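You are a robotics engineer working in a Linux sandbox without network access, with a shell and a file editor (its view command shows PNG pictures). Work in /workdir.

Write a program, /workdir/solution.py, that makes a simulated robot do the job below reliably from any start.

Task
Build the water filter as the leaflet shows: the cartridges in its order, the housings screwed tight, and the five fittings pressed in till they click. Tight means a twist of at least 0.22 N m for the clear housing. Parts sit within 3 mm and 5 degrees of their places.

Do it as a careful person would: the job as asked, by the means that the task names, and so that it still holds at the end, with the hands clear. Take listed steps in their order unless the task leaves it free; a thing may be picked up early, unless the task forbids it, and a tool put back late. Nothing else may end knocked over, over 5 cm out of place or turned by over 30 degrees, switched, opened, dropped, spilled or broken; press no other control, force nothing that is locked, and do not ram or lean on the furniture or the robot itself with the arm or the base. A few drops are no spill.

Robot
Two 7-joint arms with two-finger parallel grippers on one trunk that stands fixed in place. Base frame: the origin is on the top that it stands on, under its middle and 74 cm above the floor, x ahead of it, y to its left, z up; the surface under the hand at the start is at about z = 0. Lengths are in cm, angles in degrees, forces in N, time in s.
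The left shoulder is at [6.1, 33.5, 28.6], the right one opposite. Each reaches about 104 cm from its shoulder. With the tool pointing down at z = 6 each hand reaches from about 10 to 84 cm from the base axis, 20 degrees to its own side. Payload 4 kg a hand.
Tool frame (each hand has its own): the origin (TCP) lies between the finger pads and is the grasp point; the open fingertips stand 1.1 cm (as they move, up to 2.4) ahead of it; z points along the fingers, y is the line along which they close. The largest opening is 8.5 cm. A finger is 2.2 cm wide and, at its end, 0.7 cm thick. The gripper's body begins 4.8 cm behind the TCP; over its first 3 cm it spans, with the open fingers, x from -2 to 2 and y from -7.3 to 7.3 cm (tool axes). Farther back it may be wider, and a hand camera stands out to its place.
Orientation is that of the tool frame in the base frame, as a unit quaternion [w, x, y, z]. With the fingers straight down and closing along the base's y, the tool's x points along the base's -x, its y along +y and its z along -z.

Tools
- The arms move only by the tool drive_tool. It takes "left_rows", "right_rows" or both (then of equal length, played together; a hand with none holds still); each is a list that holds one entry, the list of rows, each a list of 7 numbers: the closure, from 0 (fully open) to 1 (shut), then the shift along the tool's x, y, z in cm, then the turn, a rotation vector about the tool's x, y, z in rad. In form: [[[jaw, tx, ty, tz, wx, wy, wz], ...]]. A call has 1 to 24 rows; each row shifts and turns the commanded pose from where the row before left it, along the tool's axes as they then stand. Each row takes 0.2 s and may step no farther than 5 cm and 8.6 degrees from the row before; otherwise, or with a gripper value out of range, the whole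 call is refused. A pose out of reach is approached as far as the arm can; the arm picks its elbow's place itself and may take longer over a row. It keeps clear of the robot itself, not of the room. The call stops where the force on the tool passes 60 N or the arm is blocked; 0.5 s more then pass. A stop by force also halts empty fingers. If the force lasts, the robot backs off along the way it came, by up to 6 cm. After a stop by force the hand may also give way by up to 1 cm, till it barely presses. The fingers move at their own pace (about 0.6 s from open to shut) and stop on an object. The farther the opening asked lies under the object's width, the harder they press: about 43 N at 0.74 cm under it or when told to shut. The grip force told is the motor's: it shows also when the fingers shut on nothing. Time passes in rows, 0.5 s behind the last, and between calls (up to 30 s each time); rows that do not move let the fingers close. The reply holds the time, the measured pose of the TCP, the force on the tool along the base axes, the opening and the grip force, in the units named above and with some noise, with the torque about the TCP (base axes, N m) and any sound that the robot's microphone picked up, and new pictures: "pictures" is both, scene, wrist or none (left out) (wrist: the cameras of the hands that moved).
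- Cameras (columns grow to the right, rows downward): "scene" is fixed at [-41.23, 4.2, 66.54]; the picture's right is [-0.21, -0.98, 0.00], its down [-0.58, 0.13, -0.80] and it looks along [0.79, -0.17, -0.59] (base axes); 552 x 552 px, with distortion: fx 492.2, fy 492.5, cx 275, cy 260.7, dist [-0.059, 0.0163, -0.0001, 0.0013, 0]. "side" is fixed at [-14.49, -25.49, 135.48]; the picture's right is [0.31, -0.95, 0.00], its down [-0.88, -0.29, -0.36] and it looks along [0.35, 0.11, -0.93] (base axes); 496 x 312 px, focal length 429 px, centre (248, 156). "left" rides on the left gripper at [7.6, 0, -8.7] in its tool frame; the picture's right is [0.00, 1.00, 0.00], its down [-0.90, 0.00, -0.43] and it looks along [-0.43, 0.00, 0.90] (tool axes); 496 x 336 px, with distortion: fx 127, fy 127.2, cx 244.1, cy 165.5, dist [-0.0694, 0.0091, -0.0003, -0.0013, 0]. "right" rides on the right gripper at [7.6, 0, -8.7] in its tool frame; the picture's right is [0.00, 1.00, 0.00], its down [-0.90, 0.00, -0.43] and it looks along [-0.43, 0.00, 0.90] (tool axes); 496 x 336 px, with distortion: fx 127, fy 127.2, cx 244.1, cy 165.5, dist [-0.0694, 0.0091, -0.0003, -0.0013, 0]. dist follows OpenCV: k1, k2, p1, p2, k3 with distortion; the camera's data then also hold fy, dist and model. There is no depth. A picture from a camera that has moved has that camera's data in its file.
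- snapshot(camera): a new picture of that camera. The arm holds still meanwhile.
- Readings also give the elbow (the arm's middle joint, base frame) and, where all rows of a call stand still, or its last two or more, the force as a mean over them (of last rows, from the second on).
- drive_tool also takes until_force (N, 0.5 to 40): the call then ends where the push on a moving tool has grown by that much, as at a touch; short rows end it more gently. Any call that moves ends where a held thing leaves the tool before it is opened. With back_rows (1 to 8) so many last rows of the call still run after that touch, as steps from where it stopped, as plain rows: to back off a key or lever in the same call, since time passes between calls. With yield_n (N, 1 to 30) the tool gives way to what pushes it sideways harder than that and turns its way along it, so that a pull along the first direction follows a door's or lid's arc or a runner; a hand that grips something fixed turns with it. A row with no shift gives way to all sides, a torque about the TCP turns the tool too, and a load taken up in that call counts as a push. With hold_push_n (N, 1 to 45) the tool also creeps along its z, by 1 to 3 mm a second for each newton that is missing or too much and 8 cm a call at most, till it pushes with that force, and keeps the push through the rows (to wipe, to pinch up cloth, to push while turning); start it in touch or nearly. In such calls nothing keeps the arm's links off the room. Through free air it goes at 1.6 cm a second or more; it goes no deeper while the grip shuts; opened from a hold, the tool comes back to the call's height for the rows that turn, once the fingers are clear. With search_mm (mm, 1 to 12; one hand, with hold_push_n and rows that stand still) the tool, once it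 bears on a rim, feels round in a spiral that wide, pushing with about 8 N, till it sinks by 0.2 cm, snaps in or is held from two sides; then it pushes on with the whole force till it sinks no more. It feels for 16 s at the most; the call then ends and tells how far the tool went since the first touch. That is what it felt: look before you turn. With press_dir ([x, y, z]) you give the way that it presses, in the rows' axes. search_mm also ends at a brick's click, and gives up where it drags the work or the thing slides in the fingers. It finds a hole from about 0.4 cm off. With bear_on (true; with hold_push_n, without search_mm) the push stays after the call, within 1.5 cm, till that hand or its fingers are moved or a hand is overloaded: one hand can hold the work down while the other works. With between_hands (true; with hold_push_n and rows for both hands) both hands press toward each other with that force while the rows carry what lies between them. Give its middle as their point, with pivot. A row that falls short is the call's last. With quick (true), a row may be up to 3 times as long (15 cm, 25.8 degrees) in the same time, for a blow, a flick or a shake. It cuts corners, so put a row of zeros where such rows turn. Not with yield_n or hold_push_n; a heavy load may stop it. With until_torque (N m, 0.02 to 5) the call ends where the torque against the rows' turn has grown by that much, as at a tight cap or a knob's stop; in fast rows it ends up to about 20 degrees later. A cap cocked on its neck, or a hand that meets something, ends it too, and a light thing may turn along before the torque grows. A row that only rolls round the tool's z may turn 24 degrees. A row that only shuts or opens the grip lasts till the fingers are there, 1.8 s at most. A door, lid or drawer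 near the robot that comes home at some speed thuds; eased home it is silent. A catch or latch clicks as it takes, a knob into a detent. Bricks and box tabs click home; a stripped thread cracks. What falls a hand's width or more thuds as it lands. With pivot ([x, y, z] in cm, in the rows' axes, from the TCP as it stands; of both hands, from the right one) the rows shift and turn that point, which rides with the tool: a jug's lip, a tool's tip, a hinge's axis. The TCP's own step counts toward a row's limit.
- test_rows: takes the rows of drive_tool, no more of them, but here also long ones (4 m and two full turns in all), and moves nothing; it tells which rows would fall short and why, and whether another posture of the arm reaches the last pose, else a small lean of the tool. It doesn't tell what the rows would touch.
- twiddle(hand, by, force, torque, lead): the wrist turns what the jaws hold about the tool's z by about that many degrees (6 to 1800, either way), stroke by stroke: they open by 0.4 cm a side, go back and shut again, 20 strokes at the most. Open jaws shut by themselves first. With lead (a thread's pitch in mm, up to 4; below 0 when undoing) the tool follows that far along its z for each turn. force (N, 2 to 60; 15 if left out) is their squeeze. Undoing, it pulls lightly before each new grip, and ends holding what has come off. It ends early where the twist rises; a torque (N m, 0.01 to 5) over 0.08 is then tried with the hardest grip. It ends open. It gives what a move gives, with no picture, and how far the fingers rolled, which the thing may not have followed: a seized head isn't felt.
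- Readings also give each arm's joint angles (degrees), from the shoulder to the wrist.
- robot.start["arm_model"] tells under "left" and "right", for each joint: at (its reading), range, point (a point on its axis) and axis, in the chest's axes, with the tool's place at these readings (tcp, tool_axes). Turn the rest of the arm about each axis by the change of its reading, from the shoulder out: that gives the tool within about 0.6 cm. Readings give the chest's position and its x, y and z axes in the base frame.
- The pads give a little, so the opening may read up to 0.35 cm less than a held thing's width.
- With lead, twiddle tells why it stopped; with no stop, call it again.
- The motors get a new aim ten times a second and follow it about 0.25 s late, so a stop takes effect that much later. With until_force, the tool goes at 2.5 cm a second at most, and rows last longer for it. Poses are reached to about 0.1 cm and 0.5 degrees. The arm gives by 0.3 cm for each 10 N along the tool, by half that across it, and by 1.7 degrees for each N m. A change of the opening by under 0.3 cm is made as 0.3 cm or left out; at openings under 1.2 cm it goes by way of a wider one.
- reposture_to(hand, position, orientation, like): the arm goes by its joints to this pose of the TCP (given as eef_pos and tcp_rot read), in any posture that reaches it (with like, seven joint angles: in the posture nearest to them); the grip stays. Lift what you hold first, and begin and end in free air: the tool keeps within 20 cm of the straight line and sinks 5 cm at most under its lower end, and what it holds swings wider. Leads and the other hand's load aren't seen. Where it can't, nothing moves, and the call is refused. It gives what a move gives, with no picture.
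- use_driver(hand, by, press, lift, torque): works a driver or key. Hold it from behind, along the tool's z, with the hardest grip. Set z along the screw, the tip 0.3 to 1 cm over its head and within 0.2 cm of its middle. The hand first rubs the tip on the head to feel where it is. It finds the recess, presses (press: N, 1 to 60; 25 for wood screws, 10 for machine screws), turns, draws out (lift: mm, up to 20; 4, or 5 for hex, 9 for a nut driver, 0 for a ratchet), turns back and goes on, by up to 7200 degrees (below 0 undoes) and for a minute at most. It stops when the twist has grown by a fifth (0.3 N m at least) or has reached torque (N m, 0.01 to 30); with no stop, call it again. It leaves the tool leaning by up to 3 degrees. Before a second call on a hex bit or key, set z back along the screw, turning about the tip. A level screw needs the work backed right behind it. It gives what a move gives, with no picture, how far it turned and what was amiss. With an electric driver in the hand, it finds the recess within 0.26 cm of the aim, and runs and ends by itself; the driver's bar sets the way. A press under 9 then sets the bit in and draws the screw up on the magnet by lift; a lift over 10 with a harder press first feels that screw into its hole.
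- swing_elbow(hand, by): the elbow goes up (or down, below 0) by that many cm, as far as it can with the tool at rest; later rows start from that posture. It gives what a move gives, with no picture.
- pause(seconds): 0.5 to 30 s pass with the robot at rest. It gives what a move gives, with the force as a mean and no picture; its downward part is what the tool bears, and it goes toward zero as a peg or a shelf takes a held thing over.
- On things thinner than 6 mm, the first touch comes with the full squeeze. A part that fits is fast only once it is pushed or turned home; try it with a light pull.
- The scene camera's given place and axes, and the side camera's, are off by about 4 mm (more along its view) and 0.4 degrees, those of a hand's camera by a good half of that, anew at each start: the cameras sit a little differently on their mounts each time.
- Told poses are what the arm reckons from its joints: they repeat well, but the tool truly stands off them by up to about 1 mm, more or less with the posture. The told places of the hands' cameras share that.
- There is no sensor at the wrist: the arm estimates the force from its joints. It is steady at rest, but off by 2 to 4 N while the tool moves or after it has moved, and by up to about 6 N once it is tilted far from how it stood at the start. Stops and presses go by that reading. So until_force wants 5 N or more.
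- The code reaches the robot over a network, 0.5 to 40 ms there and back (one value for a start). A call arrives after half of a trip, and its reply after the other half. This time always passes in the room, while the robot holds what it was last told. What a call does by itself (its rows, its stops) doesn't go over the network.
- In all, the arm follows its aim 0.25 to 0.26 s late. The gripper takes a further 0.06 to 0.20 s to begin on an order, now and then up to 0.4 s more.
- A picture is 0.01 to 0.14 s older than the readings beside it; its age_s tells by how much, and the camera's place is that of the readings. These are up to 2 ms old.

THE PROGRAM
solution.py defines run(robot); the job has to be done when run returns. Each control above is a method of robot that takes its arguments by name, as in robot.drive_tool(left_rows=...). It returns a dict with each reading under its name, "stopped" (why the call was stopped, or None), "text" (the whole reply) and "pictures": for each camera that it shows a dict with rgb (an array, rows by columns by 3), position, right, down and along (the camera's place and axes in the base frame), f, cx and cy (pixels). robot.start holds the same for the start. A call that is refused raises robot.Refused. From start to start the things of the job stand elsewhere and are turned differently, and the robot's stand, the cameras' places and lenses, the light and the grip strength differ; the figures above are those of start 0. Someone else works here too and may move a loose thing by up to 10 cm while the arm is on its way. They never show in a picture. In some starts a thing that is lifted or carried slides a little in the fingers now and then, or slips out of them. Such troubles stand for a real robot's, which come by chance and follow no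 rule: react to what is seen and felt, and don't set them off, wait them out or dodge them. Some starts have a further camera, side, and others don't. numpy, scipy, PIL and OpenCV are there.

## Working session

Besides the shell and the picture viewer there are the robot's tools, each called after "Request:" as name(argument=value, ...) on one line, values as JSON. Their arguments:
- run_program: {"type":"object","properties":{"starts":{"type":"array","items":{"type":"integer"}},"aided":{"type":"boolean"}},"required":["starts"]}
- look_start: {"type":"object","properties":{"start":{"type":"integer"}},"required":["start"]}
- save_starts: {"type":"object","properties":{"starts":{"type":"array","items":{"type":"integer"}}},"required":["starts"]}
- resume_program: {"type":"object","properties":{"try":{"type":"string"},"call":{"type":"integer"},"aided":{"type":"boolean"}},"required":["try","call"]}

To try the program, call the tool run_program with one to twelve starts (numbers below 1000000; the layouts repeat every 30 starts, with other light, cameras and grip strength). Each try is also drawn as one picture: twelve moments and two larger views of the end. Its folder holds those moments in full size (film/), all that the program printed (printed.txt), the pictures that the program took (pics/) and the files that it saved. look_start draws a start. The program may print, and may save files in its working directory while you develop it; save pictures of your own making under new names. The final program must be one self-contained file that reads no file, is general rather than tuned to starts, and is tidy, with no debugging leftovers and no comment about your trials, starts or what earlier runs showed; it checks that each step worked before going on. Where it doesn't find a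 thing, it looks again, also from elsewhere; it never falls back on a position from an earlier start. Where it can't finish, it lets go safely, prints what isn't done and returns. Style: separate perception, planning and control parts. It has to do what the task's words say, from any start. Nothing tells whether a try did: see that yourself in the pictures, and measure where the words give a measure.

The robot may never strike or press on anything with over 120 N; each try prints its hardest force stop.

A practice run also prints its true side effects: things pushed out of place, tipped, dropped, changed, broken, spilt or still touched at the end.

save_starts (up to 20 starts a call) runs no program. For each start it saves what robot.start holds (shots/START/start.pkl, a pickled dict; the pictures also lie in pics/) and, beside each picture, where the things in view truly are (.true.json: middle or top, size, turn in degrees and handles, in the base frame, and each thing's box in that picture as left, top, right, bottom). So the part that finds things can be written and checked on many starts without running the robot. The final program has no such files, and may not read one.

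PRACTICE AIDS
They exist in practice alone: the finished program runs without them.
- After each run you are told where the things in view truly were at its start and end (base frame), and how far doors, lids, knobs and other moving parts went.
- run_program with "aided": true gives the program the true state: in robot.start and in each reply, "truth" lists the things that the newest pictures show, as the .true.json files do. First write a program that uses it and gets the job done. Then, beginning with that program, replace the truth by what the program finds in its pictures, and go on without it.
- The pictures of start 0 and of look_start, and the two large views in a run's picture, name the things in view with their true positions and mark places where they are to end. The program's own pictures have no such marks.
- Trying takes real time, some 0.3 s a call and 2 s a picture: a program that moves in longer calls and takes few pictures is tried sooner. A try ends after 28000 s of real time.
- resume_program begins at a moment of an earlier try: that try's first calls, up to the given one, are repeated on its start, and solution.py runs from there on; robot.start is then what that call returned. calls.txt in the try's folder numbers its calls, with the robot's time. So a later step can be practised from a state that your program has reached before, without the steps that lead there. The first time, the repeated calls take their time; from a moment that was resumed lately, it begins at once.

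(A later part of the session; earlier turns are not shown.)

```bash
cd /workdir/dev; cat src/j_builder.py | head -300
```

```text
class Builder:
    """Takes the parts to their seats, makes them fast and checks them."""

    ROUNDS = 12
    TOUCH, MOST_PUSH, TIGHT = 7.0, 52.0, 0.42

    def __init__(self, rig, pilot, scout, world):
        self.rig, self.pilot, self.scout, self.world = rig, pilot, scout, world
        self.current, self.widths, self.clicks_before, self.pressed_along = None, {}, 0, np.zeros(3)

    def install(self, seat):
        """Works on one seat till its part is fast. After a mishap it clears up and goes on from what it finds."""
        for arm in self.rig.arms.values():
            arm.dead_ends.clear()
        for _ in range(self.ROUNDS):
            try:
                self.clear_up()
                if seat.thing is None:
                    self.bring(seat)
                if seat.thing is not None:
                    self.fasten(seat)
                    seat.done = True
                    return
            except (Trouble, ValueError, IndexError) as trouble:
                print(f"{seat.name}: {trouble}")
                self.current = self.current if not isinstance(trouble, NoWay) else None
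                isinstance(trouble, Trouble) or print(__import__("traceback").format_exc()[-500:])  #DBG

    def clear_up(self):
        """Frees the hands: what they still hold is put down on the bench, and what they lost is looked for."""
        rig, pilot = self.rig, self.pilot
        for hand, thing in pilot.held.items():
            if thing is not None and self.holding(hand):
                rig.shift(hand, stance_of(self.world, replace(thing, at=pilot.held_pose(hand))).rise * EZ)
                try:
                    self.put_aside(hand)
                except NoWay as trouble:
                    print(f"the {thing.kind} stays in the hand: {trouble}")
            elif thing is not None:
                thing.at, pilot.held[hand] = pilot.held_pose(hand), None
                pilot.bumps.clear()
                rig.shift(hand, 5 * EZ)
                self.scout.look_for(thing)
        while pilot.bumps:
            self.scout.look_around(pilot.bumps.pop())

    def finish(self):
        """Leaves nothing in the hands: what finds no better place is lowered where it is."""
        try:
            self.clear_up()
        finally:
            for hand in HANDS:
                if self.pilot.held[hand] is not None:
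                    self.rig.shift(hand, (0.2 - self.rig.tip_height(hand)) * EZ, step=0.4, until_force=self.TOUCH)
                    self.let_go(hand, self.widths[hand])

    def holding(self, hand):
        return abs(self.rig.opening(hand) - self.widths[hand]) < min(0.5, 0.6 * self.widths[hand])

    # ---- taking a part

    def choose(self, seat):
        """The loose part that is easiest to bring to the seat; one that is already under way comes first."""
        world = self.world
        if not world.loose(seat.kind):
            self.scout.survey()
        things = [self.current] if self.current in world.loose(seat.kind) else world.loose(seat.kind)
        for direct_only in (True, False):
            offers = [(plan_move(self.rig.arms, world, thing, seat, direct_only), thing) for thing in things]
            offers = [offer for offer in offers if offer[0]]
            if offers:
                move, self.current = min(offers, key=lambda offer: offer[0].costs[0])
                return self.current, move
        self.current = None
        for thing in things:
            self.scout.locate(thing, least=2)
        raise Trouble("no grip is free" if things else "it can't be found")

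    def bring(self, seat):
        """Takes a part to its seat, or to a stop-over on the way there."""
        if not any(self.pilot.held.values()):
            thing, move = self.choose(seat)
            move = self.take(thing, seat, move)
            if move.stopover:
                return self.put_down(move.hand, [move.stopover])
        self.insert(max(HANDS, key=lambda hand: self.pilot.held[hand] is not None), seat)

    def take(self, thing, seat, move):
        """Measures a part from close by and grips it. Gives the move as it stands after these looks."""
        rig, pilot = self.rig, self.pilot
        thing.eyes.append(apply(way_out(thing.at @ move.tools[0], move.widths[0]), CAMERA_AT))
        views, doubted = self.scout.locate(thing, (move.hand,), opening=move.openings[0]), False
        for _ in range(4):
            move, planned = plan_move(rig.arms, self.world, thing, seat), thing.at
            if move is None:
                raise Trouble("no grip is free")
            tools = planned @ move.tools
            tails = np.stack([tools, shifted(tools, stance_of(self.world, thing).rise * EZ)], 1)
            k = self.come_before(move.hand, tools, move.costs, move.widths, move.openings, tails)
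            views = views[-2:] + [pilot.view(move.hand)]
            if not (self.scout.measure(thing, views) and self.scout.still_there(thing, views[-1]) or doubted):
                views, doubted = self.scout.locate(thing, least=2), True
                continue
            if thing.kind != "tap" and (thing.kind not in FACES or lean(planned) > 10 * DEG):
                thing.at = thing.at @ spun(heading((inverse(thing.at) @ planned)[:3, 0]))
            if norm(apply(thing.at, thing.shape.hull) - apply(planned, thing.shape.hull)).max() < 0.5:
                LOG(f"    take {thing.kind} {move.hand} cost {move.costs[k]:.1f} pitch {np.degrees(np.arccos(-move.tools[k][2, 2])):.0f} width {move.widths[k]} open {move.openings[k]:.1f} via {move.stopover and move.stopover.at[:3, 3]}")  #DBG
                self.close_in(move.hand, thing.at @ move.tools[k])
                if thing.kind == "seal":
                    rig.shift(move.hand, 0.4 * rig.tool(move.hand)[:3, 2], step=0.1, until_force=5)
                self.grasp(move.hand, thing, move.tools[k], move.widths[k])
                self.lift(move.hand, stance_of(self.world, thing).rise)
                return move
        raise Trouble("the part's place stays unsure")

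    def come_before(self, hand, tools, costs, widths, openings, tails):
        """Brings the open hand before the best of these tool poses and tells which that is."""
        k = self.pilot.go(hand, way_out(tools, widths), costs, tails, openings[0])
        if abs(self.rig.opening(hand) - openings[k]) > 0.15:
            self.rig.grip(hand, openings[k])
        return k

    def close_in(self, hand, goal):
        """Moves along the fingers to the goal; backs out if they meet something on the way."""
        rig, start = self.rig, self.rig.tool(hand)
        depth = (goal - start)[:3, 3] @ goal[:3, 2]
        rig.line(hand, goal @ pose((0.3 - depth) * EZ))
        for short, step in ((1.2, 0.5), (0.0, 0.25)):
            if rig.line(hand, goal @ pose(-short * EZ), step=step, until_force=self.TOUCH + 1)["stopped"]:
                break
        if norm((rig.tool(hand) - goal)[:3, 3]) > 0.3:
            rig.line(hand, start)
            rig.arms[hand].dead_ends.append(rig.arms[hand].wrist(goal[None]))
            raise Trouble("the fingers met something")

    def grasp(self, hand, thing, grip, width):
        """Closes the fingers. The pads set the part square between them; the rest is as it was measured."""
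        rig = self.rig
        self.widths[hand] = width
        rig.grip(hand, 0.0)
        LOG(f"    grasp width {rig.opening(hand):.2f} of {width:.2f} error {(inverse(thing.at @ grip) @ rig.tool(hand))[:3, 3]} force {rig.force(hand)} grip {rig.state[hand + '_grip_force']}")  #DBG
        if not self.holding(hand):
            self.let_go(hand, width)
            raise Trouble("the grip missed")
        offset = inverse(rig.tool(hand)) @ thing.at @ grip
        squared = pose(offset[:3, 3] * [1, 0, 1], about(EY, to_rotvec(offset[:3, :3])[1]))
        self.pilot.held[hand], self.pilot.in_hand[hand] = thing, squared @ inverse(grip)
        thing.built = False

    def lift(self, hand, height):
        reply = self.rig.shift(hand, height * EZ, step=1.2)
        if reply["stopped"] or not self.holding(hand):
            raise Trouble("the part slipped as it was lifted")

    def let_go(self, hand, width, opening=None):
        """Opens the fingers and draws them back. What they held stays where it is."""
        rig, thing = self.rig, self.pilot.held[hand]
        if thing is not None:
            thing.at, self.pilot.held[hand] = self.pilot.held_pose(hand), None
        rig.grip(hand, opening or width + 1.0)
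        rig.line(hand, way_out(rig.tool(hand), width), step=1.5)

    # ---- setting a part down

    def carry(self, hand, stance):
        """Takes the held part to just over a stance, turned about its axis as suits the arm."""
        rig, width = self.rig, self.widths[hand]
        spins = np.arange(30) * 12 * DEG
        tools = np.tile(spun(spins) @ inverse(self.pilot.in_hand[hand]), (2, 1, 1, 1))
        grips = Grips(tools, np.outer([0, 5], np.ones(30)), np.full(2, width), width + np.array([1.6, 0.8]))
        solids = self.pilot.solids(hand)
        for raised in (0, 0.15, 0.3, 0.55, 1.0):
            higher = replace(stance, at=shifted(stance.at, raised * EZ), tilt=np.pi)
            costs = stance_costs(rig.arms[hand], solids, grips, higher)
            if np.isfinite(costs).any():
                break
        costs = costs + facing_cost(stance.faces, spins)
        order = np.argsort(costs.min(0))[:min(16, np.isfinite(costs.min(0)).sum())]
        if not len(order):
            raise NoWay("the hand has no room there")
        tools = stance.at @ tools[0, order]
        k = self.pilot.go(hand, shifted(tools, stance.rise * EZ), costs.min(0)[order], tools[:, None])
        return grips.openings[costs[:, order[k]].argmin()]

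    def sink(self, hand, height, floor, step=0.2, aside=np.zeros(3)):
        """Lowers the held part's origin to a height, as far as the fingertips allow. Tells whether it touched."""
        drop = min(self.pilot.held_pose(hand)[2, 3] - height, self.rig.tip_height(hand) - floor)
        if drop < 0.03:
            return False
        stopped = self.rig.shift(hand, aside - drop * EZ, step=step, until_force=self.TOUCH)["stopped"]
        if not self.holding(hand):
            raise Trouble("the part slipped out")
        return bool(stopped)

    def put_down(self, hand, stances):
        """Sets the held part on the bench in the first of these stances that the arm can get to."""
        thing = self.pilot.held[hand]
        for stance in stances:
            try:
                opening = self.carry(hand, stance)
            except NoWay:
                continue
            self.check_grip(hand, self.pilot.view(hand))
            self.rig.line(hand, self.squared_up(hand, shifted(stance.at, 3.0 * EZ)))
            low = apply(stance.at, thing.shape.hull)[:, 2].min()
            if not self.sink(hand, stance.at[2, 3] + 0.6, stance.floor, 0.5):
                self.sink(hand, stance.at[2, 3] - low - 0.3, stance.floor)
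            self.let_go(hand, self.widths[hand], opening)
            thing.at = shifted(thing.at, -apply(thing.at, thing.shape.hull)[:, 2].min() * EZ)
            return
        raise NoWay("there is no place to put it down")

    def put_aside(self, hand):
        thing = replace(self.pilot.held[hand], at=self.pilot.held_pose(hand))
        self.put_down(hand, (stance for rest in rests_on_the_way(thing.kind) for stance in
                             stopovers(self.world, self.pilot.solids(), [self.rig.arms[hand]], thing, rest, 6)))

    def squared_up(self, hand, at):
        """The tool's pose that puts the held part's origin and axis on those of a pose, with the least turn."""
        now = self.pilot.held_pose(hand)
        return pose(at[:3, 3], swing(now[:3, 2], at[:3, 2]) @ now[:3, :3]) @ inverse(self.pilot.in_hand[hand])

    def check_grip(self, hand, view):
        """Finds in the hand's own picture whether the part has slid or swung between the pads."""
        pilot, tool, shape = self.pilot, self.rig.tool(hand), self.pilot.held[hand].shape
        pads = apply(tool, (tip_reach(self.widths[hand]) - 0.6) * EZ)
        at = pilot.held_pose(hand)
        sideways = 0.2 * (pilot.held[hand].kind == "knob")
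        same, support = fit(shape, at, [view], [0, sideways, 0, 0, 0, 0], tool[:3, :3], pads, (2, 1.5))
        slid, better = same, support
        for reaches in ((2.5, 1.5), (7, 4, 2.5, 1.5)):
            found, met = fit(shape, same, [view], [0.15, 0, 0.6, 0, 0.15, 0], tool[:3, :3], pads, reaches)
            slid, better = (found, met) if met > 1.35 * better + 0.05 else (slid, better)
        change = inverse(tool @ pose(apply(inverse(tool), pads))) @ slid @ inverse(at) @ tool @ pose(apply(inverse(tool), pads))  #DBG
        LOG(f"    in hand {support:.2f} free {better:.2f} change {change[:3, 3]} pitch {np.degrees(to_rotvec(change[:3, :3])[1]):.1f} width {self.rig.opening(hand)}")  #DBG
        pilot.in_hand[hand] = inverse(tool) @ slid

    def insert(self, hand, seat):
        """Measures the seat, lines the held part up over it and lowers it in."""
        rig, pilot, scout, world = self.rig, self.pilot, self.scout, self.world
        thing, fitting = pilot.held[hand], FITS[seat.kind]
        self.clicks_before, self.pressed_along = rig.clicks, np.zeros(3)
        for _ in range(3):
            views = scout.pair(world.pose_of(seat, fitting.entry)[:3, 3], 16, (hand,))
            self.check_grip(hand, views[-1])
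            scout.track_manifold(views)
            opening = self.carry(hand, seat_stance(world, seat))
            views.append(pilot.view(hand))
            self.check_grip(hand, views[-1])
            if scout.track_manifold(views[-1:]) < 0.6:
                break
        scout.track_manifold(views)
        self.thread_on(hand, seat, scout.mouth(seat, views))
        seat.thing, thing.built, thing.at = thing, True, pilot.held_pose(hand)
        if seat.kind != "housing":
            self.let_go(hand, self.widths[hand], opening)

    def thread_on(self, hand, seat, mouth):
        """Lowers the held part through its seat's mouth to where it is let go."""
        rig, fitting, foot = self.rig, FITS[seat.kind], lambda: self.pilot.held_pose(hand)[:3, 3]
        bottom = fitting.home + 0.3 if seat.kind in PORTS else fitting.release - 0.3
        rig.line(hand, self.squared_up(hand, pose(mouth + (fitting.entry + 1.4) * EZ)))
        for height in (fitting.entry + 0.9, fitting.entry + 0.4):
            self.sink(hand, height, fitting.fingers, 0.5, (mouth - foot()) * [1, 1, 0])
        LOG(f"    lined up {(foot() - mouth)} lean {np.degrees(lean(self.pilot.held_pose(hand))):.1f}")  #DBG
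        aside, chances = (mouth - foot()) * [1, 1, 0], Chances(mouth)
        inside = fitting.home + 0.5 if seat.kind in PORTS else max(fitting.entry - 0.45, fitting.release + 0.2)
        for tries_left in (3, 2, 1, 0):
            touched = self.sink(hand, max(fitting.entry - 0.8, bottom), fitting.fingers, 0.15, aside)
            LOG(f"    entered {touched} {(foot() - mouth)} force {rig.force(hand)}")  #DBG
            held_up = touched or rig.tip_height(hand) > fitting.fingers + 0.2
            if not held_up or foot()[2] < inside + 0.25 * (seat.kind in PORTS and not touched):
                break
            if not tries_left:
                raise Trouble("it doesn't find the way onto its seat")
            self.feel_for_mouth(hand, seat, chances)
            aside = np.zeros(3)
        if seat.kind not in PORTS:
            aside = (self.world.pose_of(seat, 0.0)[:3, 3] - mouth) * (fitting.mouth is TUBE_END)
            self.sink(hand, fitting.release + 0.6, fitting.fingers, 0.45, aside)
        touched = self.sink(hand, bottom, fitting.fingers)
        LOG(f"    down {foot() - self.world.pose_of(seat, 0.0)[:3, 3]} force {rig.force(hand)} tips {rig.tip_height(hand):.2f}")  #DBG
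        if foot()[2] > (min(fitting.release + 0.8, fitting.drop) if touched else fitting.drop):
            raise Trouble("it doesn't go down onto its seat")

    def feel_for_mouth(self, hand, seat, chances):
        """The part bears on a rim. It feels round for the way in, but hops on a tube, which would sway along."""
        rig, foot = self.rig, lambda: self.pilot.held_pose(hand)[:3, 3]
        if FITS[seat.kind].mouth is not TUBE_END:
            rig.stand(hand, 3, hold_push_n=10, search_mm=4, press_dir=(-rig.tool(hand)[2, :3]).tolist())
            if norm((foot() - chances.centre)[:2]) > 0.6:
                raise Trouble("it has slid off its seat")
            return
        drift, level = np.zeros(3), foot()[2]
        chances.rule_out(foot())
        rig.shift(hand, 0.7 * EZ)
        origin, aim = shifted(rig.tool(hand), -foot()), foot()
        for _ in range(25):
            here, there = aim * [1, 1, 0], chances.likeliest() - drift
            hop = [aim] + [place + (level + height) * EZ for place, height in (
```

```bash
cd /workdir/dev; cat src/j_builder.py | tail -n +301; cat src/k_run.py
```

```text
                (here, 0.45), (here, 0.45), (there, 0.45), (there, 0.2), (there, 0.0), (there, -0.15), (there, -0.3))]
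            stopped, aim = rig.drive(hand, shifted(origin, np.array(hop)))["stopped"], hop[-1]
            LOG(f"    hop {_} aim {(there - chances.centre)[:2]} landed {(foot() - chances.centre)} force {rig.force(hand)[2]}")  #DBG
            if stopped or not self.holding(hand):
                raise Trouble("the part slipped on the tube's end")
            if foot()[2] < level - 0.15:
                return
            chances.rule_out(foot())
            drift += 0.3 * ((foot() - there) * [1, 1, 0] - drift)
            level = foot()[2]

    # ---- making a part fast

    def fasten(self, seat):
        if seat.kind == "housing":
            self.screw(seat)
        elif seat.kind in PORTS:
            self.click_in(seat)
        elif seat.kind == "seal":
            self.push_seal(seat)
        else:
            self.inspect(seat)

    def push_seal(self, seat):
        """Presses a seal down its socket, each time across the last press, till the fingers find it home."""
        if abs(np.sin(lean(seat.thing.at))) > 5 * DEG:
            self.level_seal(seat)
            self.inspect(seat)
        home = any(self.press(seat) < 0.28 for _ in range(4))
        self.inspect(seat)
        if not home:
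            raise Trouble("it doesn't go home")

    def level_seal(self, seat):
        """Pushes the high side of a seal that hangs askew down to the level of its low side."""
        rig, axis = self.rig, self.world.pose_of(seat, 0.0)[:3, 3]
        crown = apply(seat.thing.at, seat.thing.shape.a) + 0.25 * EZ
        high = crown[crown[:, 2].argmax()]
        stances = [Stance(pose(axis + z * EZ, about(EZ, heading(high - axis))), 0.0, 0.0)
                   for z in (high[2] + 0.5, crown[:, 2].min() - 0.1)]
        seat.thing.at = self.world.pose_of(seat, seat.thing.centre[2])
        hand, grip, width = self.reach_for(seat.thing, pokes(), stances)
        start = rig.tool(hand)
        rig.line(hand, stances[1].at @ grip, step=0.12, until_force=38)
        rig.line(hand, start)
        rig.line(hand, way_out(start, width), step=1.5)

    def inspect(self, seat, views=()):
        """Checks in pictures that the part is on its seat. If it isn't, it counts as loose again."""
        thing, axis = seat.thing, self.world.pose_of(seat, 0.0)[:2, 3]
        seated, seen = self.scout.confirm(seat, list(views))
        if seated:
            return
        if seen and norm(thing.at[:2, 3] - axis) < 0.8 and not plan_move(self.rig.arms, self.world, thing, seat):
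            raise Trouble("it sits askew")
        seat.thing, thing.built = None, False
        if not seen:
            self.scout.look_for(thing)
        raise Trouble("it isn't on its seat")

    def click_in(self, seat):
        """Turns a fitting as the leaflet shows and presses it till it clicks."""
        if seat.kind in FACES:
            self.face(seat)
        if self.rig.clicks == self.clicks_before:
            self.press(seat)
        self.inspect(seat)
        if self.rig.clicks == self.clicks_before:
            raise Trouble("no click was heard")

    def reach_for(self, thing, grips, stances, extra=0.0):
        """Brings a hand round a part, or onto it, in a grip that suits all these stances of the part."""
        offers = []
        for hand in HANDS:
            solids = self.world.solids(without=[thing]) + [Balls(self.rig.arms[other(hand)].column, 0.5)]
            costs = extra + np.max([stance_costs(self.rig.arms[hand], solids, grips, stance) for stance in stances], 0)
            trip = 0.03 * norm(self.rig.tool(hand)[:3, 3] - thing.centre)
            offers.append((costs.min(initial=np.inf) + trip, hand, costs))
        least, hand, costs = min(offers, key=lambda offer: offer[0])
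        if not np.isfinite(least):
            raise NoWay("no hand has room there")
        g, a = np.unravel_index(np.argsort(costs, None)[:min(20, np.isfinite(costs).sum())], costs.shape)
        tails = np.stack([stance.at @ grips.tools[g, a] for stance in stances], 1)
        k = self.come_before(hand, tails[:, 0], costs[g, a], grips.widths[g], grips.openings[g], tails)
        self.close_in(hand, tails[k, 0])
        return hand, grips.tools[g[k], a[k]], grips.widths[g[k]]

    def face(self, seat):
        """Turns a fitting that stands loose in its port till it faces as the leaflet shows."""
        rig, world, thing, faces, fitting = self.rig, self.world, seat.thing, FACES[seat.kind], FITS[seat.kind]
        for _ in range(6):
            views = self.scout.pair(apply(thing.at, min(thing.shape.hull[:, 2].max(), 8.0) * EZ), 14)
            self.inspect(seat, views)
            thing.at = facing(seat.kind, thing.at, views)
            angle = -wrap(faces * world.spin_of(thing)) / faces
            LOG(f"    face {seat.kind} off by {np.degrees(angle):.1f}")  #DBG
            if rig.clicks > self.clicks_before:
                return
            if seat.kind == "tap" and abs(angle) < 15 * DEG and self.square_spout(seat) or abs(angle) < 1.8 * DEG:
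                return
            start = Stance(world.pose_of(seat, fitting.home + 0.15) @ spun(world.spin_of(thing)), fitting.fingers, 0.0)
            grips = shortlist(grips_of(seat.kind), start, start)
            for share in (1, 0.6, 0.35, 0.2):
                stances = [replace(start, at=start.at @ spun(a))
                           for a in np.linspace(0, share * angle, 2 + int(abs(share * angle) / (25 * DEG)))]
                try:
                    hand, grip, width = self.reach_for(thing, grips, stances)
                except NoWay:
                    continue
                self.grasp(hand, replace(thing, at=start.at), grip, width)
                turn = start.at @ spun(np.linspace(0, share * angle, 12)) @ inverse(start.at)
                rig.drive(hand, resample(turn @ rig.tool(hand)))
                thing.at = self.pilot.held_pose(hand)
                self.let_go(hand, width)
                break

    def square_spout(self, seat):
        """Shuts the fingers on the tap's spout, which turns it square to the pads. Tells whether a hand got there."""
        stance = Stance(self.world.pose_of(seat, FITS["tap"].home + 0.15), 0.0, 0.0)
        try:
            hand, grip, width = self.reach_for(seat.thing, spout_grips(), [stance])
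        except NoWay:
            return False
        self.grasp(hand, replace(seat.thing, at=stance.at), grip, width)
        self.let_go(hand, width, width + 2.5)
        seat.thing.at = stance.at
        return True

    def press(self, seat):
        """Pushes a part home with the fingertips, harder step by step. Tells how far from home they met it."""
        rig, thing, fitting, ring = self.rig, seat.thing, FITS[seat.kind], seat.kind == "seal"
        grips = presses_of(seat.kind)
        spin = spun(self.world.spin_of(thing))
        above, home = (self.world.pose_of(seat, z) @ spin for z in (fitting.release + 0.6, fitting.home))
        again = 12 * np.abs((home @ grips.tools)[..., :3, 1] @ self.pressed_along)
        stances = [Stance(at, 0.0, 0.0) for at in (above, shifted(above if ring else home, 0.3 * EZ))]
        hand, grip, width = self.reach_for(thing, grips, stances, again)
        start, goal = rig.tool(hand), home @ grip
        self.pressed_along = start[:3, 1]
        rig.line(hand, shifted(goal, -0.3 * EZ), step=0.2, until_force=self.TOUCH)
        met, idle, most = (rig.tool(hand) - goal)[2, 3], rig.force(hand)[2], 36.0 if ring else self.MOST_PUSH
        for step in range(14):
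            push, off = rig.force(hand)[2] - idle, (rig.tool(hand) - goal)[:3, 3]
            LOG(f"    press push {push:.0f} off {off} w {rig.opening(hand)} clicks {rig.clicks - self.clicks_before}")  #DBG
            spread = rig.opening(hand) - width
            arrived = off[2] < 0.08 and push > 10 and spread < 0.3 if ring else rig.clicks > self.clicks_before
            if arrived or push > most - 3 or off[2] < -0.45 or spread > 0.55:
                break
            down, along = min(7 if ring else 11, most - push) * -EZ, rig.tool(hand)[:3, 2]
            aim = shifted(rig.tool(hand), 0.02 * (down + (down @ along) * along) - 0.7 * off * [1, 1, 0])
            wiggle = ring * (push > 10) * (-1) ** (step // 2) * 7 * DEG
            if rig.line(hand, turned(aim, about(EZ, wiggle), home[:3, 3]))["stopped"]:
                break
        rig.shift(hand, (0.04 * rig.force(hand)[2] + 0.2) * EZ)
        if ring:
            rig.grip(hand, width + 1.6)
        rig.shift(hand, max((start - rig.tool(hand))[2, 3], 0.3) * EZ)
        rig.line(hand, way_out(start, width), step=1.5)
        if ring:
            self.scout.track_manifold([self.pilot.view(hand)])
        return met

    def screw(self, seat):
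        """Runs a housing down its thread and tightens it. One that doesn't get down is unscrewed and taken off."""
        rig, pilot, thing, fitting = self.rig, self.pilot, seat.thing, FITS[seat.kind]
        hand = next((hand for hand in HANDS if pilot.held[hand] is thing), None)
        if hand is None:
            stance = Stance(self.world.pose_of(seat, thing.at[2, 3]), fitting.fingers, 0.0, DEG)
            hand, _, self.widths[hand] = self.reach_for(thing, shortlist(grips_of("housing"), stance, stance), [stance])
        width, pilot.held[hand] = self.widths[hand], None
        for _ in range(3):
            stopped = rig.call("twiddle", hand=hand, by=1200, force=25, torque=0.15, lead=3)["stopped"]
            if stopped:
                break
        tight = bool(stopped) and rig.opening(hand) > width and self.tighten(hand, width)
        if rig.opening(hand) < width / 2:
            seat.thing, thing.built, pilot.held[hand] = None, False, thing
            raise Trouble("it has left the fingers")
        rig.grip(hand, width + 0.8)
        thing.at = self.world.pose_of(seat, self.feel_level(hand, fitting.home + LID_TOP) - LID_TOP)
        high = thing.at[2, 3] > fitting.home + 0.35
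        LOG(f"    housing tight {tight} foot {thing.at[2, 3]:.2f}")  #DBG
        if high and (tight or not stopped):
            rig.call("twiddle", hand=hand, by=-1300, force=45, lead=-3)
            rig.grip(hand, 0.0)
            if self.holding(hand):
                seat.thing, thing.built, pilot.held[hand] = None, False, thing
                pilot.in_hand[hand] = inverse(rig.tool(hand)) @ self.world.pose_of(seat, rig.tip_height(hand) - 9.8)
                raise Trouble("it doesn't run down its thread")
        self.let_go(hand, width)
        if high or not tight:
            raise Trouble("it isn't down and tight")

    def feel_level(self, hand, expected):
        """Lowers the fingertips till they touch, and lifts them again. Gives the height of the touch."""
        rig = self.rig
        rig.shift(hand, (expected - 0.6 - rig.tip_height(hand)) * EZ, step=0.12, until_force=self.TOUCH)
        level = rig.tip_height(hand)
        rig.shift(hand, 0.6 * EZ)
        return level

    def tighten(self, hand, width):
        """Turns in small steps till the twist is well over what counts as tight; a push keeps the manifold still."""
        rig, arm = self.rig, self.rig.arms[hand]

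        def roll(angle):
            rig.drive(hand, spun(np.linspace(0, angle, int(abs(angle) / ROW_ROLL) + 2)))
            return rig.twist(hand)

        for _ in range(4):
            spare = arm.limits[6, 1] - rig.joints(hand)[6] * np.sign(arm.axes[6].sum())
            roll(min(spare - 80 * DEG, 0) - 20 * DEG)
            idle, twists = np.mean([roll(4 * DEG) for _ in range(5)]), [0.0, 0.0]
            rig.grip(hand, 0.0)
            if not self.holding(hand):
                break
            rig.shift(hand, -1.0 * EZ)
            while len(twists) < 14 and np.mean(twists[-3:]) < self.TIGHT:
                twists.append(roll(4 * DEG) - idle)
            LOG(f"    twists {np.array(twists[2:])} idle {idle:.2f} force {rig.force(hand)}")  #DBG
            rig.shift(hand, 1.0 * EZ, opening=width + 1.5)
            if np.mean(twists[-3:]) > 0.7 * self.TIGHT:
                return True
        return False
def first_look(rig):
    """The manifold's pose, from the pictures of the start or else from new ones with the hands raised."""
    views = [rig.view(camera, picture) for camera, picture in rig.robot.start["pictures"].items()]
    for _ in range(3):
        at, score = find_manifold(views)
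        LOG(f"manifold score {score:.2f}")  #DBG
        if score > 0.35:
            return at
        for hand in HANDS:
            rig.line(hand, turned(shifted(rig.tool(hand), 5 * EZ), about(EZ, -0.8), rig.tool(hand)[:3, 3]))
        views = [rig.view(camera) for camera in rig.robot.start["pictures"]]
    raise Trouble("the manifold can't be found")


def run(robot):
    rig, seats = Rig(robot), []
    try:
        world = World(first_look(rig))
        pilot = Pilot(rig, world)
        scout = Scout(rig, pilot, world)
        builder = Builder(rig, pilot, scout, world)
        scout.survey(scout.calibrate_cameras())
        seats = seats_in_order(scout.read_leaflet())
        for seat in seats:
            builder.install(seat)
            if seat.thing is None and seat.kind not in PORTS:
                break
        builder.finish()
    except Trouble as trouble:
        print(f"Stopped: {trouble}.")
    undone = [seat.name for seat in seats if not seat.done] if seats else ["the whole filter"]
    print(f"Not done: {', '.join(undone)}." if undone else "The filter is built.")
```

```bash
cd /workdir/dev; cat src/i_scout.py src/f_world.py
```

```text
class Scout:
    """Finds and measures things, taking the cameras to where they are needed."""

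    SURVEY_SPOTS = ((44, 20), (44, -15), (15, -20), (12, 20), (-14, -20), (-16, 20), (-43, -15), (-43, 20))

    def __init__(self, rig, pilot, world):
        self.rig, self.pilot, self.world = rig, pilot, world

    def glance(self, target, distance, hands=HANDS, **wishes):
        """One view in a list, or none if no camera gets there."""
        try:
            return [self.pilot.look(target, distance, hands, **wishes)]
        except NoWay:
            return []

    def pair(self, target, distance, hands=HANDS):
        """Views of a point from two sides."""
        views = [self.pilot.look(target, distance, hands)]
        return views + self.glance(target, distance, hands, earlier=[views[0].eye])

    def calibrate_cameras(self):
        """Shows the manifold to each hand's camera from four sides, which tells how that sits on its mount."""
        rig, world, views = self.rig, self.world, []
        spots = box_points(BENCH_LOW, BENCH_HIGH - [0, 20], 2.5)
        rig.bench = apply(world.room, np.c_[spots, np.zeros(len(spots))])
        line = apply(world.manifold, np.linspace((-13, -1, 3.5), (13, -1, 3.5), 14))
        for hand in HANDS:
            target = line[np.abs(norm((line - rig.arms[hand].shoulder)[:, :2]) - 44).argmin()]
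            yaws = yaw_and_tilt(rig.tool(hand))[0] + np.copysign(np.arange(4) * np.pi / 2, rig.joints(hand)[6])
            for yaw in yaws:
                views += self.glance(target, 22, (hand,), yaw=yaw)
        self.track_manifold(views[-2:])
        at = fit(MANIFOLD, world.manifold, views, [1, 1, 0, 0, 0, 0.05], reaches=(6, 4))[0]
        world.manifold = calibrate(MANIFOLD, at, views, rig.mounts)
        return views

    def survey(self, views=()):
        """Looks over the whole bench for the leaflet, the racks and the parts that aren't known."""
        world, views = self.world, list(views)
        for spot in self.SURVEY_SPOTS:
            views += self.glance(apply(world.room, (*spot, 0.0)), 28)
        if not world.surveyed:
            world.leaflet = find_leaflet(views, world.leaflet)
        self.take_stock(views, world.surveyed)
        world.surveyed = True

    def look_around(self, centre, radius=14.0):
        """Takes stock again where something has been moved or has fallen."""
        target = centre * [1, 1, 0] + 2 * EZ
        views = self.glance(target, 24)
        views += self.glance(target, 24, earlier=[view.eye for view in views])
        if views:
            self.take_stock(views, True, centre, radius)

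    def look_for(self, thing):
        """Looks for a part round its last place, and then all over the bench."""
        self.world.things.remove(thing)
        missing = self.world.missing(thing.kind)
        self.look_around(thing.centre)
        if self.world.missing(thing.kind) >= missing:
            self.survey()

    def take_stock(self, views, anywhere, centre=None, radius=None):
        """Brings the world up to date from the views. While parts are missing it adds views of doubtful spots."""
        world, visited = self.world, []
        if world.surveyed:
            self.track_manifold(views)
        plan = world.plan_of(views, centre, radius)
        world.racks = find_racks(plan, world.open_bench(plan), world.racks if world.surveyed else {})
        for thing in world.loose():
            near = best_views(views, thing.centre, 3)
            if near and near[0].scale(thing.centre) > 3.5 and settle(thing.kind, thing.at, near)[1] < 0.13:
                world.things.remove(thing)
        for _ in range(8 if centre is None else 2):
            doubtful = world.take_stock(plan)
            doubtful = world.take_stock(plan, True) if anywhere else doubtful
            if not any(map(world.missing, KIT)):
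                break
            coverage = cv2.blur(plan.coverage(), (7, 7))
            poor = plan.peaks(np.where(world.in_reach(plan, self.rig.arms), 1 / (1 + coverage), 0), 9, 12, 0)
            targets = [thing.centre for thing in doubtful[:3]] + [plan.points[cell].astype(float) for cell in poor]
            for target in targets:
                if all(norm(target - earlier) > 4 for earlier in visited):
                    visited.append(target)
                    views = views + self.glance(target, 20)
                    break
            plan = world.plan_of(views, centre, radius)
        for thing in doubtful if anywhere else ():
            near = best_views(views, thing.centre, 3)
            if near and world.missing(thing.kind):
                thing.at, score = tumble(thing.kind, thing.at, near, 1.5)
                LOG(f"    tumble {thing.kind} {score:.2f} at {thing.centre} lean {np.degrees(lean(thing.at)):.0f}")  #DBG
                if score > SURE[thing.kind] + 0.11 and world.has_room_for(thing):
                    world.things.append(thing)

    def read_leaflet(self):
        """The order of the cartridges from the gauge's end."""
        target, readings, eyes = apply(self.world.leaflet @ LEAFLET_LEAN, CARTRIDGE_DRAWINGS[1]), [], []
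        for distance in (18, 18, 24, 14):
            for view in self.glance(target, distance, earlier=eyes[-1:]):
                eyes.append(view.eye)
                readings.append(read_cartridges(view, self.world.leaflet))
                if readings[-1][1] > 0.25:
                    return readings[-1][0]
        order, clearness = max(readings, key=lambda reading: reading[1], default=(None, 0))
        if clearness < 0.1:
            raise Trouble("the leaflet can't be read")
        return order

    def track_manifold(self, views):
        """Follows the manifold, which stands loose. Tells how far it has gone."""
        world, shape = self.world, self.world.assembly()
        at, support = fit(shape, world.manifold, views, [0.5, 0.5, 0, 0, 0, 0.02], reaches=(5, 3, 1.5))
        LOG(f"    manifold support {support:.2f} moved {apply(inverse(world.manifold), at[:3, 3])[:2]} {np.degrees(heading((inverse(world.manifold) @ at)[:3, 0])):.2f}")  #DBG
        if support < 0.18:
            guess = find_manifold(views + [self.rig.view("scene")])[0]
            found, better = fit(shape, guess, views, [1, 1, 0, 0, 0, 0.05], reaches=(7, 4, 3, 1.5))
            at = found if better > 1.5 * support + 0.05 else at if support > 0.1 else world.manifold
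        gone = norm(apply(at, shape.a) - apply(world.manifold, shape.a)).max()
        world.move_manifold(at)
        return gone

    def mouth(self, seat, views):
        """The point, at the bench's level, over which a part has to be lowered to meet its seat."""
        world, shape = self.world, FITS[seat.kind].mouth
        at = world.pose_of(seat, 0.0)
        if shape is TUBE_END:
            tubes = [thing for thing in world.things if thing.built and thing.kind == "tube"]
            tube = min(tubes, key=lambda thing: norm(thing.centre - at[:3, 3]))
            at[:2, 3] = apply(tube.at, (0, 0, TUBE_TOP - PLATE_TOP))[:2]
        if shape is not None:
            found, support = fit(shape, at, views, [0.4, 0.4, 0, 0, 0, 0], reaches=(4, 2.5, 1.5))
            LOG(f"    mouth support {support:.2f} off axis {apply(inverse(world.pose_of(seat, 0.0)), found[:3, 3])[:2]} singles", *[(lambda f: f"{(f[0] - found)[:2, 3]}{f[1]:.2f}")(fit(shape, found, [v], [0.4, 0.4, 0, 0, 0, 0], reaches=(2, 1.5))) for v in views])  #DBG
            if support < 0.12:
                raise Trouble("its seat can't be made out")
            at = shifted(at, ramp(support, 0.1, 0.3) * (found - at)[:3, 3])
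        return at[:3, 3]

    def measure(self, thing, views):
        """Finds a part's pose round its last place, at rest or leaning. Tells whether it was made out."""
        world, kind = self.world, thing.kind
        plan = world.plan_of(views, thing.centre, 3.0)
        near = norm((plan.points - thing.centre)[..., :2]) < 3.0
        floors = [(z, cells & near, rests) for z, cells, rests in world.floors(plan, kind, [thing])]
        at, score = (leaning if kind == "tap" else settle)(kind, thing.at, views)
        finds = [(at, 1.1 * score)] + search(kind, plan, floors, 2)
        at, score = best_of(finds)
        if len(views) > 1:
            if kind == "tap" or abs(np.sin(2 * lean(at))) > 0.1:
                at = match(kind, at, views, [0.3, 0.3, 0.2, 0.08, 0.08, 0.08], (3, 2, 1.5))[0]
            free, better = best_of(leaning(kind, guess, views) for guess, _ in finds[:5])
            LOG(f"    leaning {better:.2f} lean {np.degrees(lean(free)):.0f} {'TAKEN' * bool(better > 1.35 * score + 0.05)}")  #DBG
            at, score = (free, better) if better > 1.35 * score + 0.05 else (at, score)
        LOG(f"    locate {kind} score {score:.2f} newest {match(kind, at, views[-1:], np.zeros(6), (1.5,))[1]:.2f} lean {np.degrees(lean(at)):.0f} at {apply(at, thing.shape.middle)} moved {apply(at, thing.shape.middle) - thing.centre}")  #DBG
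        if score > SURE[kind]:
            thing.at = facing(kind, at, views)
        return score > SURE[kind]

    def locate(self, thing, hands=HANDS, least=1, **wishes):
        """Looks at a part from ever new sides till it is made out. If it isn't, it is looked for and the step ends."""
        views = []
        for _ in range(3):
            views += self.glance(thing.centre, 16, hands, earlier=thing.eyes[-3:], **wishes)
            thing.eyes += [view.eye for view in views[-1:]]
            if len(views) >= least and self.measure(thing, views):
                return views
        if views:
            self.look_for(thing)
            raise Trouble("the part is no longer where it was")
        return views

    def still_there(self, thing, view):
        return match(thing.kind, thing.at, [view], np.zeros(6), (1.5,))[1] > 0.4 * SURE[thing.kind]

    def on_seat(self, seat, views):
        """The pose in which the part would sit on its seat, and how well the pictures agree."""
        kind, sway = seat.kind, 0.05 * (seat.kind in ("tube", "tap"))
        self.track_manifold(views)
        home, shape = self.world.pose_of(seat, FITS[kind].home), SEATED.get(kind, seat.thing.shape)
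        at, slack = home @ spun(self.world.spin_of(seat.thing)), [0.02 if sway else 0.3] * 2 + [0, sway, sway, 0]
        at, score = scored(shape, facing(kind, at, views) if kind == "tap" else at, views, slack, pivot=home[:3, 3])
        if PORT_LOOKS.get(kind) == MARKS[kind]:
            bore = Shape([drum(PORT_TOP - 0.05, PORT_TOP, 0.35, PORT_LOOKS[kind])])
            LOG(f"    bore covered {likeness(bore, self.world.pose_of(seat, 0.0), views):.2f}")  #DBG
            score *= ramp(likeness(bore, self.world.pose_of(seat, 0.0), views), 0.5, 0.8)
        LOG(f"    inspect {kind} score {score:.2f} off {(at - home)[:3, 3]} lean {np.degrees(lean(at)):.1f}")  #DBG
        return at, score * (norm((at - home)[:3, 3]) < (0.25 if kind == "seal" else 0.4))

    def confirm(self, seat, views):
        """Whether the part is on its seat, and whether it is seen at all. In doubt other poses are weighed too."""
        thing, home = seat.thing, self.world.pose_of(seat, FITS[seat.kind].home)
        target = apply(home, thing.shape.middle)
        views = views or [self.pilot.look(target, 17)]
        for _ in range(2):
            at, score = self.on_seat(seat, views)
            if score > (0.33 if seat.kind == "seal" else 0.22):
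                thing.at = at
                return True, True
            views = views + self.glance(target, 15, earlier=[view.eye for view in views])
        at, score = self.on_seat(seat, views)
        other_pose, other_score = tumble(seat.kind, at, views)
        apart = cdist(apply(at, thing.shape.hull), apply(other_pose, thing.shape.hull)).min(1).max()
        LOG(f"    confirm {score:.2f} against {other_score:.2f} apart {apart:.2f} at {(inverse(home) @ other_pose)[:3, 3]} lean {np.degrees(lean(other_pose)):.0f}")  #DBG
        seated = score > 0.1 and (apart < 0.65 or other_score < 1.3 * score + 0.05)
        thing.at = at if seated else other_pose
        return seated, seated or other_score > SURE[seat.kind]
# ======================================================================================
# Planning: the things on the bench
# ======================================================================================

# The score from which a part counts as seen. A collar has no colour, so that stray edges suit it more easily.
SURE = {**dict.fromkeys(KIT, 0.22), "collar": 0.38}


@dataclass(eq=False)
class Thing:
    kind: str
    at: np.ndarray
    built: bool = False
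    eyes: list = field(default_factory=list)

    @property
    def shape(self):
        return SHAPES[self.kind]

    @property
    def centre(self):
        return apply(self.at, self.shape.middle)

    def solid(self, margin=0.0):
        return Drums(BULKS[self.kind], self.at, margin)


@dataclass(eq=False)
class Seat:
    """A place on the manifold, the kind of part that belongs there, and the part once it is in."""
    kind: str
    place: tuple
    name: str
    thing: Thing = None
    done: bool = False


class Chances:
    """Where an opening may lie round its measured place, given the spots at which it was missed."""

    def __init__(self, centre):
        spots = box_points((-0.45, -0.45), (0.45, 0.45), 0.03)
        self.centre, self.spots = centre, centre + np.c_[spots, np.zeros(len(spots))]
        self.odds = np.exp(-norm(spots) / 0.11)
        self.near = np.exp(-(cdist(spots, spots) / 0.06) ** 2 / 2)

    def rule_out(self, point):
        self.odds *= 1 - 0.7 * np.exp(-(norm((self.spots - point)[:, :2]) / 0.045) ** 2 / 2)

    def likeliest(self):
        return self.spots[(self.near @ self.odds).argmax()]


def seats_in_order(cartridges):
    """The leaflet's steps, for its order of the cartridges."""
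    layers = (["seal"] * 3, ["tube"] * 3, cartridges, ["collar"] * 3, ["housing"] * 3)
    names = {name: f"{name} cartridge" for name in CARTRIDGES}
    seats = [Seat(kind, SOCKETS[i], f"the {names.get(kind, kind)} of socket {i + 1}")
             for layer in layers for i, kind in enumerate(layer)]
    return seats + [Seat(kind, PORTS[kind], f"the {kind}") for kind in ("plug", "gauge", "connector", "tap", "knob")]


class World:
    """Where everything is, as far as the pictures have shown."""

    def __init__(self, manifold):
        self.manifold = self.room = manifold
        self.leaflet, self.racks, self.things, self.surveyed = manifold @ LEAFLET_USUAL, {}, [], False

    def loose(self, kind=None):
        return [thing for thing in self.things if not thing.built and kind in (None, thing.kind)]

    def missing(self, kind):
        return KIT[kind] - sum(thing.kind == kind for thing in self.things)

    def pose_of(self, seat, height):
        return self.manifold @ pose((*seat.place, height))

    def spin_of(self, thing):
        """How a part is turned about the vertical, against the manifold."""
        return heading((inverse(self.manifold) @ thing.at)[:3, 0])

    def assembly(self):
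        """The manifold with the parts built onto it, as one shape."""
        back = inverse(self.manifold)
        return Shape(sum((placed(thing.shape.drums, back @ thing.at) for thing in self.things
                          if thing.built and thing.kind != "seal"), MANIFOLD.drums))

    def move_manifold(self, at):
        for thing in self.things:
            if thing.built:
                thing.at = at @ inverse(self.manifold) @ thing.at
        self.manifold = at

    def walls(self):
        return [Block(self.room, (-200, WALL_BACK, -1), (200, 200, 200)),
                Block(self.room, (WALL_RIGHT, -200, -1), (200, 200, 200))]

    def solids(self, without=()):
        half = LEAFLET_WIDTH / 2
        solids = [*self.walls(),
                  Block(self.leaflet @ LEAFLET_LEAN, (-half, 0, 0), (half, 25, LEAFLET_HEIGHT),
                        0.6 if self.surveyed else 4.5),
                  Balls(MAST_FOOT, 0.3), Balls(MAST_POLE, 1.0),
                  Block(self.manifold, PLATE_LOW, PLATE_HIGH), Drums(MANIFOLD, self.manifold)]
        for name, at in self.racks.items():
            size = RACKS[name] + (0.3, 0.3, 0)
            solids.append(Block(at, size * (-0.5, -0.5, 0), size * (0.5, 0.5, 1) - 0.2 * (name == "seal") * EZ))
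            solids += [Drums(PEGS, at)] * (name == "tube")
        return solids + [thing.solid() for thing in self.things if thing not in without]

    def plan_of(self, views, centre=None, radius=None):
        """The pictures laid flat over the whole bench or round a point."""
        if centre is not None:
            return Plan(views, centre[:2] - radius - 8, centre[:2] + radius + 8, 0.3 if radius < 8 else 0.4)
        corners = apply(self.room, np.c_[np.stack(grid(*zip(BENCH_LOW, BENCH_HIGH)), -1), np.zeros(4)])
        return Plan(views, corners.min(0)[:2], corners.max(0)[:2], 0.5)

    def open_bench(self, plan):
        half = LEAFLET_WIDTH / 2
        return (plan.within(self.room, BENCH_LOW, BENCH_HIGH) & ~plan.within(self.manifold, PLATE_LOW, PLATE_HIGH)
                & ~plan.within(self.leaflet, (-half, 0), (half, 40)))

    def in_reach(self, plan, arms):
        """The cells of the open bench on which a hand could take a part."""
        apart = np.min([norm((plan.points - arm.shoulder)[..., :2]) for arm in arms.values()], 0)
        return self.open_bench(plan) & (apart > 8) & (apart < 72) & (norm(plan.points) > 8) & (plan.points[..., 0] > 0)

    def floors(self, plan, kind, without=(), anywhere=False):
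        """The heights at which a part may rest, with the free cells and the ways of resting for each."""
        points = plan.points.reshape(-1, 3)
        free = np.ones(len(points), bool)
        for thing in self.things:
            if thing not in without:
                level = np.c_[points[:, :2], np.full(len(points), thing.centre[2]), np.zeros(len(points))]
                free &= gaps([thing.solid()], level, 1.0, bench=False) > 0.5
                free &= norm(points[:, :2] - thing.centre[:2]) > (3.2 if thing.kind == "seal" else 0)
        free = free.reshape(plan.points.shape[:2])
        bench, floors = self.open_bench(plan) & free, []
        for name, at in self.racks.items():
            top = plan.within(at, -RACKS[name] / 2, RACKS[name] / 2)
            bench &= ~plan.within(at, -RACKS[name] / 2 + 1, RACKS[name] / 2 - 1) | (kind == "tap")
            if name == kind or anywhere:
                floors.append((float(RACKS[name][2]), top & free, RESTS[kind] if anywhere else [UPRIGHT]))
        if anywhere:
            plate = plan.within(self.manifold, PLATE_LOW, PLATE_HIGH) & free
            for port in PORTS.values():
                plate &= norm(plan.points - apply(self.manifold, (*port, 0))) > 1.5
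            floors.append((PLATE_TOP, plate, RESTS[kind]))
        return floors + [(0.0, bench, [UPRIGHT] if kind in STANDING and not anywhere else RESTS[kind])]

    def has_room_for(self, thing):
        return all(norm(thing.centre - known.centre) > (2.6 if known.kind == thing.kind or not known.built else 1.0)
                   and known.solid().distance(thing.centre[None])[0] > 0 for known in self.things)

    def take_stock(self, plan, anywhere=False):
        """Adds the parts of the kit that the plan shows and that aren't known yet. Gives the doubtful finds."""
        doubtful = []
        for kind in KIT:
            missing = self.missing(kind)
            tries = missing + (24 if kind == "collar" else 6)
            found = search(kind, plan, self.floors(plan, kind, (), anywhere), tries) if missing else []
            for at, score in found:
                thing = Thing(kind, at)
                if missing and self.has_room_for(thing):
                    missing -= 1
                    if score > SURE[kind]:
                        self.things.append(thing)
                    else:
                        doubtful.append(thing)
        return doubtful
```

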